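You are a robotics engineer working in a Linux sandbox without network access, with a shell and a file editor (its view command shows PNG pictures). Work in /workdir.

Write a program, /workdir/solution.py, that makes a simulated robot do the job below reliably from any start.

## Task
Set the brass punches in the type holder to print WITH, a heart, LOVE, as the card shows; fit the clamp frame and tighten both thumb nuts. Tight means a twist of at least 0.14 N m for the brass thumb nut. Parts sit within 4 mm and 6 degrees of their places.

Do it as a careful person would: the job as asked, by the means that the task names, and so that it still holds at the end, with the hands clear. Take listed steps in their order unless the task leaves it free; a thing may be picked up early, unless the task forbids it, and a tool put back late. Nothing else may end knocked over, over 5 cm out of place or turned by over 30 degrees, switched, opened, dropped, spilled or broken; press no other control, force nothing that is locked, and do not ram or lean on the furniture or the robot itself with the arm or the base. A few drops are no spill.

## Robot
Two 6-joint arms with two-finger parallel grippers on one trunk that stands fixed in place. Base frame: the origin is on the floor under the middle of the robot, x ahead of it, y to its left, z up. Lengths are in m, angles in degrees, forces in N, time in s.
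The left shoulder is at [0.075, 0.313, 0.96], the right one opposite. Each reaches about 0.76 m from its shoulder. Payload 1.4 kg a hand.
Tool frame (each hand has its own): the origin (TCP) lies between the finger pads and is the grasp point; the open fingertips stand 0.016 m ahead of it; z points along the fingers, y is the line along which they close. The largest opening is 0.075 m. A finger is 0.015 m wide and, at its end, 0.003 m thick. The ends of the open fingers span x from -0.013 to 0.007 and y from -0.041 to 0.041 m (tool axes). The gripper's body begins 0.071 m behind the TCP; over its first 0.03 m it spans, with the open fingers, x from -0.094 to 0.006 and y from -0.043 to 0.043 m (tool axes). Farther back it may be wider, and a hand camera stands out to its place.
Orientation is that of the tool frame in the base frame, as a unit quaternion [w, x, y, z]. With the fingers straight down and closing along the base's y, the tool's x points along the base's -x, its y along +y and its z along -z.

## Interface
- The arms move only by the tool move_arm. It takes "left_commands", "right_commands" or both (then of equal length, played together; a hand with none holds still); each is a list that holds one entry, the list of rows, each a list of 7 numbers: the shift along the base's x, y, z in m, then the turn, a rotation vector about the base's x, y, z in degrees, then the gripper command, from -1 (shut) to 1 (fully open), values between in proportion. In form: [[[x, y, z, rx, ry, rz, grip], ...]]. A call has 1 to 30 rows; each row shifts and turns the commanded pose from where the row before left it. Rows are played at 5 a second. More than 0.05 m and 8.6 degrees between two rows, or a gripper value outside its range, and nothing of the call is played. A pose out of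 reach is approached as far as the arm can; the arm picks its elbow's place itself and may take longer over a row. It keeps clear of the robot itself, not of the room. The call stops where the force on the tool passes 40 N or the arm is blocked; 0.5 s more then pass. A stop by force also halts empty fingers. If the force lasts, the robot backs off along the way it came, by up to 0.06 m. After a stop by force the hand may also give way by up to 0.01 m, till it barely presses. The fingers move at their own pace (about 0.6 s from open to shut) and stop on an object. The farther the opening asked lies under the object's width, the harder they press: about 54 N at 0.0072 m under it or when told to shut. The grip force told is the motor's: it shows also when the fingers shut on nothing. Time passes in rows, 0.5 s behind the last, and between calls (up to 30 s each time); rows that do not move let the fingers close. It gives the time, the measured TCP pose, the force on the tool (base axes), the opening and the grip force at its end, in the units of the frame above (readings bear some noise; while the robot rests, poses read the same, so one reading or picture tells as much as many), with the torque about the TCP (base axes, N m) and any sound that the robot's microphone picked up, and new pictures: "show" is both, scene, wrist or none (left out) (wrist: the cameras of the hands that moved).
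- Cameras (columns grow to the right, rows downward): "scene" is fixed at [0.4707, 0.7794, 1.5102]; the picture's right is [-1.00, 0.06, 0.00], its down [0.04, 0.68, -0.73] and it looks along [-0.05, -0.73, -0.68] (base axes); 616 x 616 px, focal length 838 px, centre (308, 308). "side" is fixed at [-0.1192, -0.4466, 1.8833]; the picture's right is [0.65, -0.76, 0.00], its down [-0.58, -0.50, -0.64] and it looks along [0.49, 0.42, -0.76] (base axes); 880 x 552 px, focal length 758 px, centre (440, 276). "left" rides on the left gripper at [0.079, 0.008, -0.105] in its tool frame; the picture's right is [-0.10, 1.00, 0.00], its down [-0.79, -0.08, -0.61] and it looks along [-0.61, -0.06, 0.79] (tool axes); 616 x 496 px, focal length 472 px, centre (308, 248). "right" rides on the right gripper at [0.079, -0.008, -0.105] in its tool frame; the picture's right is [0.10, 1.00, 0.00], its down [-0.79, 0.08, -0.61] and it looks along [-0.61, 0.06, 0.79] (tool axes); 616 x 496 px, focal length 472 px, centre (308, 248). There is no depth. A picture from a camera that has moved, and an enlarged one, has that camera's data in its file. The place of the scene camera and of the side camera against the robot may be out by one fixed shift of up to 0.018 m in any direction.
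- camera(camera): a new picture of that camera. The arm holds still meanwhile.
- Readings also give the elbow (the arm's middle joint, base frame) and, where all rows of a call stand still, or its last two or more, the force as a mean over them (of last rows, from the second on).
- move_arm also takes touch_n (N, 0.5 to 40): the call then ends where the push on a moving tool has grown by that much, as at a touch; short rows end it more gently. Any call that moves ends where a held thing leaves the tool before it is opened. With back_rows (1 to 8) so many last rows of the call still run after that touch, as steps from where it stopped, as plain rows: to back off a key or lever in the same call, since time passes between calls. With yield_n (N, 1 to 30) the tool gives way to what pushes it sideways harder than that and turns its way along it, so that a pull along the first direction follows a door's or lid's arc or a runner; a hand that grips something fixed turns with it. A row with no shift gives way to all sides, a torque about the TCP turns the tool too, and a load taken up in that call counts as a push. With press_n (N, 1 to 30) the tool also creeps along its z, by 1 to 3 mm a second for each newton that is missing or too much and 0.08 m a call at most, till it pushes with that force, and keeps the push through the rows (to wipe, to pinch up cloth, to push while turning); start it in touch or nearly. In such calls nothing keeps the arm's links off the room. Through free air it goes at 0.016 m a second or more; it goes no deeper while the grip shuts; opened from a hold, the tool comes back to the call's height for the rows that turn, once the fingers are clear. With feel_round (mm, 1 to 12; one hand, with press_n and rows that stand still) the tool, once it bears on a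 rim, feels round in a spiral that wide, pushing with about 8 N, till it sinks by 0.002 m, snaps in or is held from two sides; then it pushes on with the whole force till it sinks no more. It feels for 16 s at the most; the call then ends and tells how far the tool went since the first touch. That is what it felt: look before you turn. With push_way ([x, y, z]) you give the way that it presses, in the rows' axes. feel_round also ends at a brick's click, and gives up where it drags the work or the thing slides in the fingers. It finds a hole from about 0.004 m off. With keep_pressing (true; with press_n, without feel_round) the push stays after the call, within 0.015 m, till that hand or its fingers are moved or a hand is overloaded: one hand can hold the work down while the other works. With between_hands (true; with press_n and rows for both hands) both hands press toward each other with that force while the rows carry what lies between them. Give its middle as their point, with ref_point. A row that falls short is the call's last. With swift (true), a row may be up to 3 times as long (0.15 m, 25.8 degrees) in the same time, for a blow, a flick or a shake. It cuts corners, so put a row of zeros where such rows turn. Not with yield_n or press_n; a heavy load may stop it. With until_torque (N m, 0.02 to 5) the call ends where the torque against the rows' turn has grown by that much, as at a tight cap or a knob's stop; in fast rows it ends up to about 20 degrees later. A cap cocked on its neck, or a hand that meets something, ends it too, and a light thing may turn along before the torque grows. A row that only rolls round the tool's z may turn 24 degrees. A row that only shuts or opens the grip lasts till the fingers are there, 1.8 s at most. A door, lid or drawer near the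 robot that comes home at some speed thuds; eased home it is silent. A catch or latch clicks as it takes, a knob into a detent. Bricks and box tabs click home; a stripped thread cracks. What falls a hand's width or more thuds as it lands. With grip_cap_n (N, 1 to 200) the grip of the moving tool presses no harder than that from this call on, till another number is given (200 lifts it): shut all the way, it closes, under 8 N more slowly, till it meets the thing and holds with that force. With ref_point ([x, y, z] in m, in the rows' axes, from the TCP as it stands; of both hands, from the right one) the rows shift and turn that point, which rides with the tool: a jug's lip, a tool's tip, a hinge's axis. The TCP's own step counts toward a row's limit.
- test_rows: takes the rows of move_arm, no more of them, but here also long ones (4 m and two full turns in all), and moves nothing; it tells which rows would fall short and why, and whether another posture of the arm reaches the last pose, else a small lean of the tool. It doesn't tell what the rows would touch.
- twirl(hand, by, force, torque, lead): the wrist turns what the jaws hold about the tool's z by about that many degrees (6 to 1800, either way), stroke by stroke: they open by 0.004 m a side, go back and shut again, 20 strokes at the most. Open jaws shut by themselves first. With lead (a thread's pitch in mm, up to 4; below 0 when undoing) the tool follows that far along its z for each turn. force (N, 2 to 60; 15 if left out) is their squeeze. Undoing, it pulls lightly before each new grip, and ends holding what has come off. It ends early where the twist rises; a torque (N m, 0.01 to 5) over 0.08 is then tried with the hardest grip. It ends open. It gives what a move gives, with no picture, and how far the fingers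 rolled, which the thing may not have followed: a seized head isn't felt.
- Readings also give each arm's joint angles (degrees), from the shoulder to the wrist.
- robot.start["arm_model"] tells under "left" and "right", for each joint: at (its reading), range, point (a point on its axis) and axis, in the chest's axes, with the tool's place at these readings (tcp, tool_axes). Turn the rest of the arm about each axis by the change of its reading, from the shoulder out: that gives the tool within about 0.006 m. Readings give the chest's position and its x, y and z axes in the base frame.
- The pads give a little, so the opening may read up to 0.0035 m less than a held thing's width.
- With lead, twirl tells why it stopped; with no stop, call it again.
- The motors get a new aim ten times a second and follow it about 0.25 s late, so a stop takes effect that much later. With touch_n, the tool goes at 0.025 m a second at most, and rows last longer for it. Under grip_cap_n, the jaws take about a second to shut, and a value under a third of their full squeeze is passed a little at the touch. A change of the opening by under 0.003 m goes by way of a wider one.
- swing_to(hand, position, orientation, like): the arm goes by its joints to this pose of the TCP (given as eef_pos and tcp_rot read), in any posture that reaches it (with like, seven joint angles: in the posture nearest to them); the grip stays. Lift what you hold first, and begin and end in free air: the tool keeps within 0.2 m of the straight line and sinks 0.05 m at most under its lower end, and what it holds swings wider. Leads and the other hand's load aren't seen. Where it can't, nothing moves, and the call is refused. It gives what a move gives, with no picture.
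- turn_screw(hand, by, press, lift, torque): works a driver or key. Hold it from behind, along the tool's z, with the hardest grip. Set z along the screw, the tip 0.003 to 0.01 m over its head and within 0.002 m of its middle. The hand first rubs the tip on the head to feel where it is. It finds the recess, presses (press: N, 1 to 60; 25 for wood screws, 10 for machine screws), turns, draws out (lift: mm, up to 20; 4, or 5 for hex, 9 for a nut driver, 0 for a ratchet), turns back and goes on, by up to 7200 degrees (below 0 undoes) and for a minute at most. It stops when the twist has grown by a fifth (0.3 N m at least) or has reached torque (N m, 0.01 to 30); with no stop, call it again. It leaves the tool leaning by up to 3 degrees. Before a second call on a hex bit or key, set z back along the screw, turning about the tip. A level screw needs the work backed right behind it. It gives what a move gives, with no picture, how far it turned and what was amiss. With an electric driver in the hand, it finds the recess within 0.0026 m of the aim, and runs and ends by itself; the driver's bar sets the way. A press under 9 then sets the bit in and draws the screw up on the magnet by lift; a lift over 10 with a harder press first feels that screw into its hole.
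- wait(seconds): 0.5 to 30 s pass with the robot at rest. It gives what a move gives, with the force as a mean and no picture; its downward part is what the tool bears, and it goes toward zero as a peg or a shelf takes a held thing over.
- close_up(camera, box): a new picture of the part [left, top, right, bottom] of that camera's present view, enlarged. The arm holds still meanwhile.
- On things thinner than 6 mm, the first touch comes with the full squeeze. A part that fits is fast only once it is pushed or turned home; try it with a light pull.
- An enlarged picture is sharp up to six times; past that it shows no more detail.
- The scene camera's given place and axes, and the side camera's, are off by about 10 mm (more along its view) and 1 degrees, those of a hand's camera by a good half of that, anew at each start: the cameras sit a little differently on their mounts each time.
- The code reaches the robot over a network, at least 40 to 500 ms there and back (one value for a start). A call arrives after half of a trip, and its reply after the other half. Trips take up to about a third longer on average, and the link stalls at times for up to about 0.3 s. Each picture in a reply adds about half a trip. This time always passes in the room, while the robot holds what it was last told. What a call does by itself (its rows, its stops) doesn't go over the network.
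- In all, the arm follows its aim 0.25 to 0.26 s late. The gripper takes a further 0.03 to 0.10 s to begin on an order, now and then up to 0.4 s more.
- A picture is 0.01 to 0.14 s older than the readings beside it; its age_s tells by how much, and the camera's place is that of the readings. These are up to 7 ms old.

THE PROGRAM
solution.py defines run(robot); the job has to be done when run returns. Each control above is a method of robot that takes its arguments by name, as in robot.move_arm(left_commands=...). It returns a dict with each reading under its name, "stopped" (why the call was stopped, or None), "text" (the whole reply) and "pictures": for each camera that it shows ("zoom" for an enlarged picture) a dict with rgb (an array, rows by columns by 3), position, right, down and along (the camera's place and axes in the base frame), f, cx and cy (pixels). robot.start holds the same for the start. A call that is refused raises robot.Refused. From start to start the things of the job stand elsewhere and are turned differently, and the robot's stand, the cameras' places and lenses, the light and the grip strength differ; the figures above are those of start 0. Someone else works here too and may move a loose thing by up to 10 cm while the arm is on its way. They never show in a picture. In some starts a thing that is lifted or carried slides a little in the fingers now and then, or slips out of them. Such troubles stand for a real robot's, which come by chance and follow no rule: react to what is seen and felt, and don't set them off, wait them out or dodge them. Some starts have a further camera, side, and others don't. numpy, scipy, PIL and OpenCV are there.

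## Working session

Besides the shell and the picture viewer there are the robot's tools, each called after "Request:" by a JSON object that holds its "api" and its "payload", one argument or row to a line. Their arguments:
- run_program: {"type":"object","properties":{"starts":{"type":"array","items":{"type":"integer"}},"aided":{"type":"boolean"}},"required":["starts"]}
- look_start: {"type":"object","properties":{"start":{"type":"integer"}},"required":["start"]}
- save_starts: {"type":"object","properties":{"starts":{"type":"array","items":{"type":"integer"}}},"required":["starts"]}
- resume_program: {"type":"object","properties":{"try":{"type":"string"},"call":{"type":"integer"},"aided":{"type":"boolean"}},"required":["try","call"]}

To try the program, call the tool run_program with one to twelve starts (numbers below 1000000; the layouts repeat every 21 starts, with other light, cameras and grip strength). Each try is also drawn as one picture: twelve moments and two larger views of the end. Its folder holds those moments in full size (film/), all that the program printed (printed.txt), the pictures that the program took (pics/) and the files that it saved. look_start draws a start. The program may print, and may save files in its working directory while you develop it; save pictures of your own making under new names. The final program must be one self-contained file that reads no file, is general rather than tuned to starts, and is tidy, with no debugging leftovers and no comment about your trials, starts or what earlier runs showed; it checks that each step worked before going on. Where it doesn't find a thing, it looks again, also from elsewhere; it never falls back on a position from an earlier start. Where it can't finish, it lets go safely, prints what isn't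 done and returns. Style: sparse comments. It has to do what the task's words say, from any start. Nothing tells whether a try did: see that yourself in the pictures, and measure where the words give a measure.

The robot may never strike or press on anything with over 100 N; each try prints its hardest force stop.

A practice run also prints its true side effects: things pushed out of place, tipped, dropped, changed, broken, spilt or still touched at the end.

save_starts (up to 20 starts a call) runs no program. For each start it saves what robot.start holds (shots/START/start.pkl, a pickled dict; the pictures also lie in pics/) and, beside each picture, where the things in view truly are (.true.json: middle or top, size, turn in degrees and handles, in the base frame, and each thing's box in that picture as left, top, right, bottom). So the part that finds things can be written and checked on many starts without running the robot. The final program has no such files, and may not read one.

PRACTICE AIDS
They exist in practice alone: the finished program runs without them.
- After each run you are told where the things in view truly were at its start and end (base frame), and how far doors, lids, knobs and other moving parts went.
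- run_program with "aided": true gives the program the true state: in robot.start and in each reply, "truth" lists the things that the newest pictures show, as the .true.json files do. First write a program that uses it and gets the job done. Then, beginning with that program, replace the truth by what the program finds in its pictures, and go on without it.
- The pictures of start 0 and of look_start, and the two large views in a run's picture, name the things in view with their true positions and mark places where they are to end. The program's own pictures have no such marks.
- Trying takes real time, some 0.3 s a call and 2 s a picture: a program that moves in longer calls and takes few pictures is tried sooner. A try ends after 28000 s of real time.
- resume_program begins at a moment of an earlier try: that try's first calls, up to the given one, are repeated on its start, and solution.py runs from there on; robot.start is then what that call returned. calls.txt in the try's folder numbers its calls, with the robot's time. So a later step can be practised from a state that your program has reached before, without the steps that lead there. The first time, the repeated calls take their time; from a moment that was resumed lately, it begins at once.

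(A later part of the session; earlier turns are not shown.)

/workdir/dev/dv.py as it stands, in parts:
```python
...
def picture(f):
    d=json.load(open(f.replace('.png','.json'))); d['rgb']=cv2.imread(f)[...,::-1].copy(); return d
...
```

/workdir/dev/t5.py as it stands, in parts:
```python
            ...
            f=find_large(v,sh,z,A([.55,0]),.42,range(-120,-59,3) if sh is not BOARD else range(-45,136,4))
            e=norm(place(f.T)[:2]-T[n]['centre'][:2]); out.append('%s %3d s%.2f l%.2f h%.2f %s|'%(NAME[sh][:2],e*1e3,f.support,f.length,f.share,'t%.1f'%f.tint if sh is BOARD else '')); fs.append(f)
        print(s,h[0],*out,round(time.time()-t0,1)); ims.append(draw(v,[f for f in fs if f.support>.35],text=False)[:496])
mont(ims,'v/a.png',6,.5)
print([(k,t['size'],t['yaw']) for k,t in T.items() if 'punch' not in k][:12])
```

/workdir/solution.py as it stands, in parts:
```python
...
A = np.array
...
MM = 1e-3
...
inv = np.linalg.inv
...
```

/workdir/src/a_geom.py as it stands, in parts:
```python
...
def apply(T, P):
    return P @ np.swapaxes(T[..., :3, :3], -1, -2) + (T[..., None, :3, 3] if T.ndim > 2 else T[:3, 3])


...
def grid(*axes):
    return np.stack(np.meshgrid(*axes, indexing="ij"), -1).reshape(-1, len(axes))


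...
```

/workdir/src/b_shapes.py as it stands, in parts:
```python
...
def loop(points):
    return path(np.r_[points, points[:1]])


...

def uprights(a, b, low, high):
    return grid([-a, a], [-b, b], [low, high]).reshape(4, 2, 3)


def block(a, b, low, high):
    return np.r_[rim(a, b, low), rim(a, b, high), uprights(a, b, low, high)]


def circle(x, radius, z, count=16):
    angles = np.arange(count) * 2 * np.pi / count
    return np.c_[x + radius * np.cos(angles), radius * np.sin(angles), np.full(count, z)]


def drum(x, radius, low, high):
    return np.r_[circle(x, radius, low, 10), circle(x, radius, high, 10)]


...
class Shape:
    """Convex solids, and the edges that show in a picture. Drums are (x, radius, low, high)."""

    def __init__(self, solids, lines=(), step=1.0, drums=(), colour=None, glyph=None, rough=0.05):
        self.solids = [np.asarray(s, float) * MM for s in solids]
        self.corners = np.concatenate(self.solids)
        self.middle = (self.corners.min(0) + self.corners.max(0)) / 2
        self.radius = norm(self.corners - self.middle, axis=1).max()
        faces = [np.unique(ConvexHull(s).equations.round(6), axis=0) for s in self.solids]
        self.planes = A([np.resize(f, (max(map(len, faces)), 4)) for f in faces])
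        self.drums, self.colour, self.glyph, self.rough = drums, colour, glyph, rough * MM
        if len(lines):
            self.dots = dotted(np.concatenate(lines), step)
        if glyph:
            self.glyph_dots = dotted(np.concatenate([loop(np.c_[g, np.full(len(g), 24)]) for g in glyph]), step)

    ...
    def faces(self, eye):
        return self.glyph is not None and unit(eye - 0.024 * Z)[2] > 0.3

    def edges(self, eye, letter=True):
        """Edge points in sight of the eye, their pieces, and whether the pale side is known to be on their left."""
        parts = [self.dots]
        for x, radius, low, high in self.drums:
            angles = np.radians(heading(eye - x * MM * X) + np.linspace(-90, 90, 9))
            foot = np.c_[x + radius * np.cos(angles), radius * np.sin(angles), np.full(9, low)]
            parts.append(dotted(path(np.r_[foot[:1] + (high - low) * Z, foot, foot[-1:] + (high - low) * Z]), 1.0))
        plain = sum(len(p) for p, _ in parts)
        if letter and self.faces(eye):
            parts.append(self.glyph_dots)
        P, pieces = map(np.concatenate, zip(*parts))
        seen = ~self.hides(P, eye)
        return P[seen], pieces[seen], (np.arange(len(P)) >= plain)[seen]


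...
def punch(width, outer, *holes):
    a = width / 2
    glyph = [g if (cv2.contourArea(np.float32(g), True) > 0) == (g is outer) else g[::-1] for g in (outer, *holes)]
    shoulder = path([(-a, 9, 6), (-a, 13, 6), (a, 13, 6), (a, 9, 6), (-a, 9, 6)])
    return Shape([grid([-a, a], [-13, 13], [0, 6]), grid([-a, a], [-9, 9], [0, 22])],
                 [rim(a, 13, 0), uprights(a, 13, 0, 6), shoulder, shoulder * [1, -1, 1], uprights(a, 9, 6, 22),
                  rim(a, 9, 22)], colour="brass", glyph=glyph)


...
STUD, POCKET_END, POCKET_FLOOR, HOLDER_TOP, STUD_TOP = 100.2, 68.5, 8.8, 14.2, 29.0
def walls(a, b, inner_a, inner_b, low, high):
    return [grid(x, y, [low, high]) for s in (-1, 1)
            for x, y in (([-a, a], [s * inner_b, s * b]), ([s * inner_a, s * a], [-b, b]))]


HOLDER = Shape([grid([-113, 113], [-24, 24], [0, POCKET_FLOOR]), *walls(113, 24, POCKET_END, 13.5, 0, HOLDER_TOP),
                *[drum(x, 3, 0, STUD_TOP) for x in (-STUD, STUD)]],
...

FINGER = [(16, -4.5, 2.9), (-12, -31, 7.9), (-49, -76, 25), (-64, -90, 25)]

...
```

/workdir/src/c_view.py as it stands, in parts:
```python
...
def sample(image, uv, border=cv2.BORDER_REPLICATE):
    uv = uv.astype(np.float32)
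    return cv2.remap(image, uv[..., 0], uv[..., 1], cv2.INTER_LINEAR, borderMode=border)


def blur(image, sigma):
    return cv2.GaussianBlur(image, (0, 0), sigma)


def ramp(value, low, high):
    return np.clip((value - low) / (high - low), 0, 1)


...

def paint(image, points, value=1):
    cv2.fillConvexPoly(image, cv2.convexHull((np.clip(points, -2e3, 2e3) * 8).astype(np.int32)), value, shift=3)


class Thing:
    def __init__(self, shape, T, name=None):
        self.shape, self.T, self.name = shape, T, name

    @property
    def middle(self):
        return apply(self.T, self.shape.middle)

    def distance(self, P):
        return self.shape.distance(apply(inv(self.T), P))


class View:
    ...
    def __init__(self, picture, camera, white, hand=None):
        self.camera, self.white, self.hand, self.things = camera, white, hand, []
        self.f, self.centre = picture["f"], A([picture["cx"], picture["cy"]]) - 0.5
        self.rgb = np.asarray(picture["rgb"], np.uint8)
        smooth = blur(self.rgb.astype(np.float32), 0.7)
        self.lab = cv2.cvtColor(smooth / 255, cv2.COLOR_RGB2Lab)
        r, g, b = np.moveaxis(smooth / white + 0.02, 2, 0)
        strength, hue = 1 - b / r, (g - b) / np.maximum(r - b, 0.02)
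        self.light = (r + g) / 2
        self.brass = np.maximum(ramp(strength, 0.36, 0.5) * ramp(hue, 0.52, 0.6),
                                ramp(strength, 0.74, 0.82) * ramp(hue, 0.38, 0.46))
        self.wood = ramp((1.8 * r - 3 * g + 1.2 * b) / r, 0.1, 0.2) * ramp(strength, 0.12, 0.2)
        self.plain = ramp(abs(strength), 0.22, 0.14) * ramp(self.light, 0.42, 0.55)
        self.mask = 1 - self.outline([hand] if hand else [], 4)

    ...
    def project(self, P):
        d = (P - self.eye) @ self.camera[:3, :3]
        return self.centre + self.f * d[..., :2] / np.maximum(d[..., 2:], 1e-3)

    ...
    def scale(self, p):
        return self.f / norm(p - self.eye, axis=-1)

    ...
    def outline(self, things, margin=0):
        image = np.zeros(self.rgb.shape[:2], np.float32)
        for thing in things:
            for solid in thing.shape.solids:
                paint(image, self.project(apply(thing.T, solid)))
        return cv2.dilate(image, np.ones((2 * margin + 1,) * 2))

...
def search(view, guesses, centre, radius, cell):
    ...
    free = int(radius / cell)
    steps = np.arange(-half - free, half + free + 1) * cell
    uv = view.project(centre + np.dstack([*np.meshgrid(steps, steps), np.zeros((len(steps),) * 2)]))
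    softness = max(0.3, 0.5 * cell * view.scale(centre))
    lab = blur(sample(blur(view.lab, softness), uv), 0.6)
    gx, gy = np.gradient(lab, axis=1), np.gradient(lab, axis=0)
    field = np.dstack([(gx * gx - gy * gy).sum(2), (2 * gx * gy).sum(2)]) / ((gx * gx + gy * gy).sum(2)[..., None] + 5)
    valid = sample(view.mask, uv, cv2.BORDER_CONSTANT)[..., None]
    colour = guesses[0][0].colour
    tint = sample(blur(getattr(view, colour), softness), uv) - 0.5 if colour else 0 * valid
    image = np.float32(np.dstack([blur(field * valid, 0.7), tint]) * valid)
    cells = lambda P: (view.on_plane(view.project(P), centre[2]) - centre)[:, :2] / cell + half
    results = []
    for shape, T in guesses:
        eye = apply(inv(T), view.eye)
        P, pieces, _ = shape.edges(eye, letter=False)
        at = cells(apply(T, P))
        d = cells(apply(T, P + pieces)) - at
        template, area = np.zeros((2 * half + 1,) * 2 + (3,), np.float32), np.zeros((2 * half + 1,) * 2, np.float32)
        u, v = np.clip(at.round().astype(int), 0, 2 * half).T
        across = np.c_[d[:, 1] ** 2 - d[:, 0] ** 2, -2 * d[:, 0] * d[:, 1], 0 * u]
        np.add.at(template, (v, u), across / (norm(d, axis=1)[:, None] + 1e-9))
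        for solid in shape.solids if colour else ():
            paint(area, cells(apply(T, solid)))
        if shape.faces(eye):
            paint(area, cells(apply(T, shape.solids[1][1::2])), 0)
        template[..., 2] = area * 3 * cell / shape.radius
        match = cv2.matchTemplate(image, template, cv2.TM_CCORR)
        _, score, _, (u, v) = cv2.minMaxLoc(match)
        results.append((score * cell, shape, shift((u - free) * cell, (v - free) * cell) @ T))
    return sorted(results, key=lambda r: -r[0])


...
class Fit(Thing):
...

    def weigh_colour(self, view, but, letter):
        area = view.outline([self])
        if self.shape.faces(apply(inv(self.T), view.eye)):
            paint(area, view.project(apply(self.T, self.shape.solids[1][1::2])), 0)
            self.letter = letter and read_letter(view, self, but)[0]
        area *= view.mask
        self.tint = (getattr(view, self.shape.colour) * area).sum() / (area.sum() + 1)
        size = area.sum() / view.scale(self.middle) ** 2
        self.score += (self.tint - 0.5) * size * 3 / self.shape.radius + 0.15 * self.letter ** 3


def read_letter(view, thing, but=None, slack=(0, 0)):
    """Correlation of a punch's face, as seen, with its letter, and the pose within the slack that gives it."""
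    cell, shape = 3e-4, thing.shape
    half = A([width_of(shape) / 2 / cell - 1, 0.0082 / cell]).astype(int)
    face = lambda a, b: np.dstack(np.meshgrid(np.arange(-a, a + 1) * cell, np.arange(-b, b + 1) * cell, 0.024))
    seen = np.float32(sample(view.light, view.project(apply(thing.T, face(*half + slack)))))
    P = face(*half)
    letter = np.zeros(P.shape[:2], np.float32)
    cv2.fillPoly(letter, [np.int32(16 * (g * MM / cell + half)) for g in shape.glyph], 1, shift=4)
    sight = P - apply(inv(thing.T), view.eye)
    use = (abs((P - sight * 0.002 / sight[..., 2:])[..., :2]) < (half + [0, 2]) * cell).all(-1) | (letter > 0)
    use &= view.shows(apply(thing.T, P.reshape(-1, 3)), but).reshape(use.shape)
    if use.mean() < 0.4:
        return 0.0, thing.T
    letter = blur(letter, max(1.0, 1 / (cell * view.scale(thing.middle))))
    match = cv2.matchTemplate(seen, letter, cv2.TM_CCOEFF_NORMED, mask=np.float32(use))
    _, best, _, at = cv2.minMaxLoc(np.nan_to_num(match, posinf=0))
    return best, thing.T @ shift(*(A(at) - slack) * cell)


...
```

View /workdir/v/a.png

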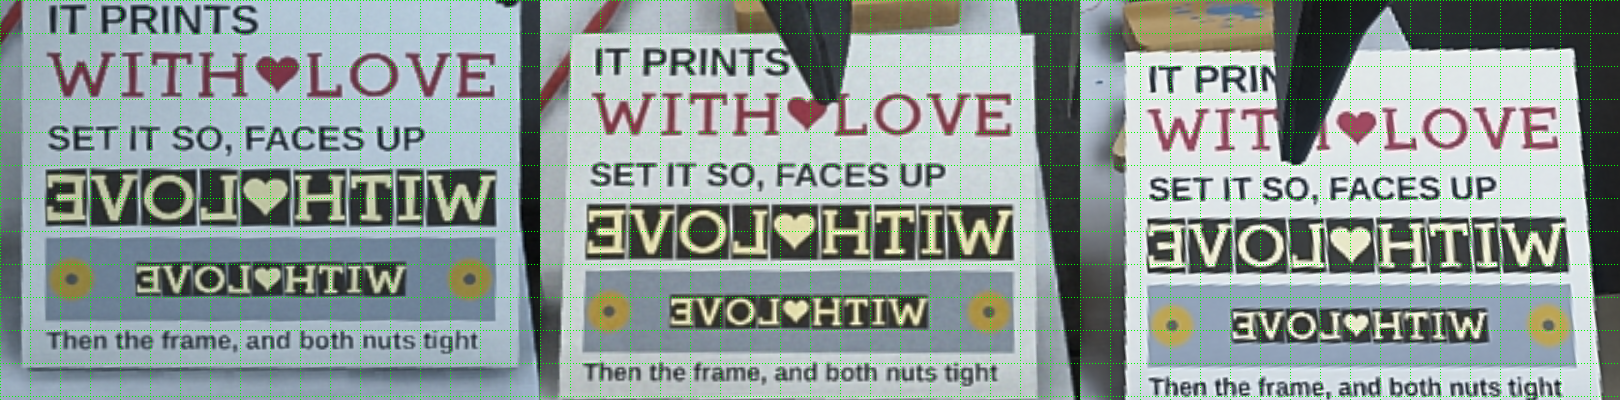

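```bash
cd /workdir && python - <<'E'
s=open('/workdir/src/b_shapes.py').read()
s=s.replace('''    """Convex solids, and the edges that show in a picture. Drums are (x, radius, low, high)."""

    def __init__(self, solids, lines=(), step=1.0, drums=(), colour=None, glyph=None, rough=0.05):''','''    """Convex solids and their looks: edges, drums (x, radius, low, high), and patches that have or lack a colour."""

    def __init__(self, solids, lines=(), step=1.0, drums=(), colour=None, patches=None, glyph=None, rough=0.05):''')
s=s.replace("        if len(lines):\n","        self.patches = [(np.asarray(p) * MM, sign) for p, sign in patches or [(s, 1) for s in solids]]\n        if len(lines):\n")
s=s.replace('''    def edges(self, eye''','''    def coat(self, eye, pixels, size):
        image = np.zeros(size, np.float32)
        for points, sign in self.patches + ([(self.solids[1][1::2], 0)] if self.faces(eye) else []):
            hull = cv2.convexHull((np.clip(pixels(points), -2e3, 2e3) * 8).astype(np.int32))
            cv2.fillConvexPoly(image, hull, sign, shift=3)
        return image

    def edges(self, eye''')
a=s.index("HOLDER = Shape"); b=s.index("FINGER = ")
s=s[:a]+'''def slab(a, b, low, high):
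    return grid([-a, a], [-b, b], [low, high])


def on_card(a, low, high, side=-1):
    return A([(x, side * 42 * (1 - t), 109 * t) for x, t in ((-a, low), (a, low), (a, high), (-a, high))])


HOLDER = Shape([slab(113, 24, 0, POCKET_FLOOR), *walls(113, 24, POCKET_END, 13.5, 0, HOLDER_TOP),
                *[drum(x, 3, 0, STUD_TOP) for x in (-STUD, STUD)]],
               [block(113, 24, 0, HOLDER_TOP), block(POCKET_END, 13.5, POCKET_FLOOR, HOLDER_TOP),
                *[loop(circle(x, 1.9, STUD_TOP, 10)) for x in (-STUD, STUD)]],
               1.5, [(x, 3, HOLDER_TOP, STUD_TOP - 1.4) for x in (-STUD, STUD)],
               "steel", [(slab(123, 36, 0, HOLDER_TOP), -1), (slab(113, 24, 0, HOLDER_TOP), 1)])
FRAME = Shape(walls(113, 22, 70.5, 10.2, 0, 4),
              [block(113, 22, 0, 4), block(70.5, 10.2, 0, 4), *[loop(circle(x, 3.7, 4)) for x in (-STUD, STUD)]], 1.5,
              colour="wood", patches=[(slab(113, 22, 4, 4), -1), (slab(70, 10, 4, 4), 1)])
REST = Shape([slab(90, 24, 0, 12)])
NUT = Shape([drum(0, 10.9, 0, 11)], [loop(circle(0, 10.9, 11, 32)), loop(circle(0, 3.1, 11))], 1.0,
            [(0, 10.9, 0, 11)], "brass", rough=0.25)
BOARD = Shape([slab(82, 90, 0, 11)], [block(82, 90, 0, 11)], 3.0,
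              colour="wood", patches=[(slab(97, 105, 0, 11), -1), (slab(82, 90, 0, 11), 1)])
CARD = Shape([np.r_[on_card(75, 0, 1), on_card(75, 0, 1, 1)]],
             [loop(on_card(*band)) for band in ((75, 0, 1), (75, 0, 1, 1), (68, 0.125, 0.347), (68, 0.382, 0.526),
                                                (41, 0.19, 0.278))], 2.0,
             colour="plain", patches=[(on_card(75, 0, 1), 1), (on_card(68, 0.125, 0.347), 0),
                                      (on_card(68, 0.382, 0.526), -1), (on_card(41, 0.19, 0.278), -1)], rough=0.5)
'''+s[b:]
s=s.replace("Shape([grid([-a, a], [-13, 13], [0, 6]), grid([-a, a], [-9, 9], [0, 22])],","Shape([slab(a, 13, 0, 6), slab(a, 9, 0, 22)],")
# move slab up
i=s.index("def slab("); j=s.index("def on_card"); sl=s[i:j]; s=s[:i]+s[j:]; s=s.replace("def uprights(",sl+"def uprights(").replace("return grid([-a, a], [-b, b], [low, high]).reshape(4, 2, 3)","return slab(a, b, low, high).reshape(4, 2, 3)")
open('/workdir/src/b_shapes.py','w').write(s)
s=open('/workdir/src/c_view.py').read()
a=s.index("def paint("); b=s.index("class Thing"); s=s[:a]+s[b:]
s=s.replace('''        image = np.zeros(self.rgb.shape[:2], np.float32)
        for thing in things:
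            for solid in thing.shape.solids:
                paint(image, self.project(apply(thing.T, solid)))
''','''        image = np.zeros(self.rgb.shape[:2], np.float32)
        for corners in (apply(thing.T, solid) for thing in things for solid in thing.shape.solids):
            cv2.fillConvexPoly(image, cv2.convexHull(np.int32(np.clip(self.project(corners), -9e3, 9e3))), 1)
''')
s=s.replace("        self.mask = 1 -","        self.steel = ramp(strength, 0.2, 0.12) * ramp(self.light, 0.7, 0.55)\n        self.mask = 1 -")
s=s.replace("template, area = np.zeros((2 * half + 1,) * 2 + (3,), np.float32), np.zeros((2 * half + 1,) * 2, np.float32)","template = np.zeros((2 * half + 1,) * 2 + (3,), np.float32)")
a=s.index("        for solid in shape.solids if colour"); b=s.index("        match = cv2.matchTemplate(image")
s=s[:a]+"        template[..., 2] = shape.coat(eye, lambda P: cells(apply(T, P)), template.shape[:2]) * cell / shape.grain\n"+s[b:]
s=s.replace('''    colour = guesses[0][0].colour
    tint = sample(blur(getattr(view, colour), softness), uv) - 0.5 if colour else 0 * valid
''','''    tint = sample(blur(getattr(view, guesses[0][0].colour), softness), uv) - 0.5
''')
a=s.index("    def weigh_colour"); b=s.index("def read_letter")
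s=s[:a]+'''    def weigh_colour(self, view, but, letter):
        eye = apply(inv(self.T), view.eye)
        if letter and self.shape.faces(eye):
            self.letter = read_letter(view, self, but)[0]
        coat = self.shape.coat(eye, lambda P: view.project(apply(self.T, P)), view.mask.shape) * view.mask
        agreement = coat * (getattr(view, self.shape.colour) - 0.5)
        self.tint = 0.5 + min([agreement[part].mean() for part in (coat > 0, coat < 0) if part.any()], default=-0.5)
        self.score += agreement.sum() / view.scale(self.middle) ** 2 / self.shape.grain + 0.15 * self.letter ** 3


'''+s[b:]
open('/workdir/src/c_view.py','w').write(s)
s=open('/workdir/src/b_shapes.py').read()
s=s.replace("        faces = [np.unique","        self.grain = min(self.radius / 3, 0.012)\n        faces = [np.unique")
open('/workdir/src/b_shapes.py','w').write(s)
s=open('/workdir/dev/t5.py').read()
s=s.replace("'t%.1f'%f.tint if sh is BOARD else ''","'t%.2f'%f.tint").replace("print([(k","#")
open('/workdir/dev/t5.py','w').write(s)
E
python dev/t5.py 0 10 15 19
```

```text
0 s ho   2 s0.69 l0.75 h1.00 t0.90| fr  18 s0.89 l0.90 h1.00 t0.64| bo   3 s0.94 l0.95 h1.00 t0.90| ca  78 s0.58 l0.78 h1.00 t0.49| 2.0
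0 r ho 314 s0.31 l0.42 h0.97 t0.37| fr 197 s0.46 l0.59 h1.00 t0.00| bo 329 s0.39 l0.06 h0.16 t0.00| ca 214 s0.16 l0.25 h1.00 t0.72| 2.1
0 r ho  93 s0.76 l0.67 h0.65 t0.33| fr  32 s0.71 l0.62 h0.68 t0.70| bo  79 s0.92 l0.24 h0.25 t0.82| ca 313 s0.18 l0.26 h0.94 t0.77| 2.1
0 r ho  82 s0.62 l0.85 h1.00 t0.62| fr  28 s0.66 l0.84 h1.00 t0.67| bo  43 s0.77 l0.51 h0.77 t0.86| ca 651 s0.32 l0.45 h1.00 t0.64| 2.1
0 r ho  14 s0.70 l0.43 h0.36 t0.90| fr 172 s0.33 l0.45 h0.95 t0.00| bo 494 s0.28 l0.06 h0.37 t0.01| ca 166 s0.40 l0.28 h0.40 t0.19| 2.0
0 l ho 511 s0.19 l0.27 h0.99 t0.44| fr 277 s0.53 l0.69 h1.00 t0.00| bo  22 s0.70 l0.64 h0.87 t0.88| ca 706 s0.17 l0.26 h0.95 t0.78| 2.2
0 l ho 102 s0.62 l0.66 h0.85 t0.56| fr  27 s0.72 l0.78 h0.86 t0.72| bo  17 s0.86 l0.40 h0.39 t0.89| ca 384 s0.21 l0.28 h1.00 t0.75| 2.1
0 l ho  31 s0.67 l0.88 h0.99 t0.91| fr  22 s0.50 l0.63 h1.00 t0.63| bo  42 s0.79 l0.16 h0.24 t0.88| ca  27 s0.85 l0.99 h0.85 t0.75| 2.0
0 l ho 256 s0.41 l0.42 h0.76 t0.45| fr 245 s0.31 l0.41 h0.94 t0.74| bo  15 s0.59 l0.27 h0.51 t0.94| ca 670 s0.05 l0.09 h0.97 t0.00| 2.0
10 s ho  20 s0.49 l0.66 h1.00 t0.62| fr  11 s0.85 l1.09 h1.00 t0.70| bo  12 s0.96 l1.01 h1.00 t0.92| ca 235 s0.26 l0.31 h0.75 t0.28| 2.0
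10 r ho  17 s0.75 l0.47 h0.36 t0.85| fr 193 s0.45 l0.50 h0.82 t0.00| bo 664 s0.94 l0.08 h0.08 t0.11| ca  20 s0.55 l0.76 h0.93 t0.65| 2.0
10 r ho  11 s0.78 l0.78 h0.73 t0.79| fr  10 s0.70 l0.88 h0.93 t0.84| bo  35 s0.83 l0.52 h0.64 t0.90| ca 271 s0.16 l0.20 h0.86 t0.85| 2.1
10 r ho  10 s0.78 l1.15 h0.97 t0.77| fr  47 s0.63 l0.59 h0.75 t0.89| bo  34 s0.83 l0.76 h0.94 t0.85| ca 251 s0.35 l0.54 h0.97 t0.82| 2.0
10 r ho 175 s0.34 l0.48 h0.95 t0.35| fr 200 s0.34 l0.50 h1.00 t0.00| bo 444 s0.72 l0.12 h0.20 t0.00| ca  39 s0.56 l0.96 h1.00 t0.66| 2.1
10 l ho  40 s0.48 l0.12 h0.16 t0.88| fr 259 s0.40 l0.49 h0.84 t0.41| bo  18 s0.68 l0.59 h0.76 t0.88| ca 686 s0.09 l0.08 h0.60 t0.00| 2.0
10 l ho  16 s0.65 l0.77 h0.90 t0.90| fr  15 s0.81 l0.79 h0.81 t0.78| bo  10 s0.96 l0.74 h0.82 t0.94| ca 292 s0.35 l0.37 h0.69 t0.85| 2.0
10 l ho  16 s0.62 l0.78 h1.00 t0.78| fr  19 s0.80 l0.91 h0.97 t0.79| bo   3 s0.95 l0.26 h0.33 t0.89| ca 285 s0.30 l0.41 h0.95 t0.86| 2.0
10 l ho 399 s0.26 l0.20 h0.60 t0.69| fr 314 s0.20 l0.27 h0.93 t0.00| bo  33 s0.87 l0.28 h0.31 t0.91| ca 737 s0.23 l0.32 h0.90 t0.10| 2.0
15 s ho  21 s0.72 l0.75 h1.00 t0.50| fr  13 s0.85 l0.85 h1.00 t0.69| bo  15 s0.93 l0.77 h1.00 t0.94| ca  50 s0.65 l0.75 h1.00 t0.29| 1.9
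15 r ho  11 s0.54 l0.41 h0.50 t0.91| fr   5 s0.66 l0.60 h0.54 t0.74| bo 299 s0.48 l0.13 h0.26 t0.00| ca 218 s0.16 l0.22 h0.91 t0.77| 2.1
15 r ho  86 s0.70 l0.81 h0.88 t0.59| fr  16 s0.73 l0.83 h0.86 t0.72| bo  28 s0.79 l0.49 h0.64 t0.92| ca 299 s0.19 l0.25 h0.84 t0.81| 2.1
15 r ho  30 s0.53 l0.78 h0.89 t0.75| fr  21 s0.57 l0.66 h0.79 t0.74| bo  27 s0.74 l0.65 h0.96 t0.89| ca 232 s0.29 l0.45 h0.80 t0.85| 2.0
15 r ho   9 s0.65 l0.69 h0.59 t0.84| fr 275 s0.41 l0.52 h1.00 t0.00| bo 413 s0.67 l0.08 h0.19 t0.00| ca  47 s0.37 l0.57 h0.97 t0.25| 2.0
15 l ho 553 s0.18 l0.26 h0.99 t0.46| fr 357 s0.40 l0.52 h1.00 t0.00| bo  48 s0.74 l0.44 h0.53 t0.83| ca 787 s0.14 l0.21 h0.98 t0.79| 2.2
15 l ho  14 s0.51 l0.65 h0.97 t0.83| fr   8 s0.72 l0.64 h0.68 t0.58| bo  49 s0.84 l0.74 h0.92 t0.92| ca 233 s0.25 l0.35 h0.89 t0.85| 2.1
15 l ho 133 s0.51 l0.57 h1.00 t0.44| fr  49 s0.62 l0.61 h0.93 t0.77| bo  48 s0.53 l0.43 h0.82 t0.75| ca 263 s0.26 l0.39 h1.00 t0.63| 2.1
15 l ho 438 s0.31 l0.11 h0.27 t0.63| fr 337 s0.17 l0.23 h0.97 t0.00| bo  55 s0.73 l0.42 h0.50 t0.92| ca 801 s0.20 l0.31 h1.00 t0.14| 2.0
19 s ho  28 s0.59 l0.79 h1.00 t0.54| fr   7 s0.76 l0.94 h1.00 t0.69| bo  13 s0.93 l0.86 h1.00 t0.92| ca  86 s0.69 l0.94 h1.00 t0.16| 2.1
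19 r ho  15 s0.60 l0.33 h0.33 t0.71| fr 197 s0.45 l0.59 h0.94 t0.00| bo 619 s0.34 l0.02 h0.07 t0.00| ca 161 s0.09 l0.07 h0.45 t0.00| 2.0
19 r ho   3 s0.78 l0.75 h0.70 t0.73| fr   5 s0.84 l1.00 h0.92 t0.81| bo   9 s0.92 l0.25 h0.26 t0.97| ca 195 s0.12 l0.12 h0.67 t0.78| 2.1
19 r ho   6 s0.81 l1.13 h1.00 t0.66| fr   5 s0.72 l0.69 h0.74 t0.82| bo   5 s0.88 l0.79 h0.93 t0.94| ca 154 s0.29 l0.48 h0.93 t0.70| 2.1
19 r ho 370 s0.43 l0.30 h0.51 t0.58| fr 211 s0.39 l0.47 h0.78 t0.00| bo 234 s0.87 l0.29 h0.35 t0.00| ca  61 s0.64 l0.56 h0.49 t0.61| 1.9
19 l ho 392 s0.42 l0.41 h0.70 t0.67| fr 262 s0.23 l0.32 h0.94 t0.72| bo  18 s0.64 l0.65 h0.93 t0.88| ca 655 s0.10 l0.08 h0.56 t0.00| 2.0
19 l ho  18 s0.70 l0.80 h0.83 t0.71| fr  16 s0.87 l1.08 h0.98 t0.71| bo  15 s0.86 l0.47 h0.47 t0.94| ca 185 s0.36 l0.55 h0.96 t0.60| 2.1
19 l ho  13 s0.72 l0.95 h1.00 t0.58| fr  10 s0.84 l1.00 h0.92 t0.77| bo  20 s0.88 l0.15 h0.20 t0.95| ca 242 s0.22 l0.21 h0.66 t0.85| 2.1
19 l ho 388 s0.30 l0.29 h0.72 t0.66| fr 314 s0.25 l0.35 h1.00 t0.05| bo  29 s0.84 l0.30 h0.38 t0.83| ca 668 s0.32 l0.51 h1.00 t0.24| 2.0
```

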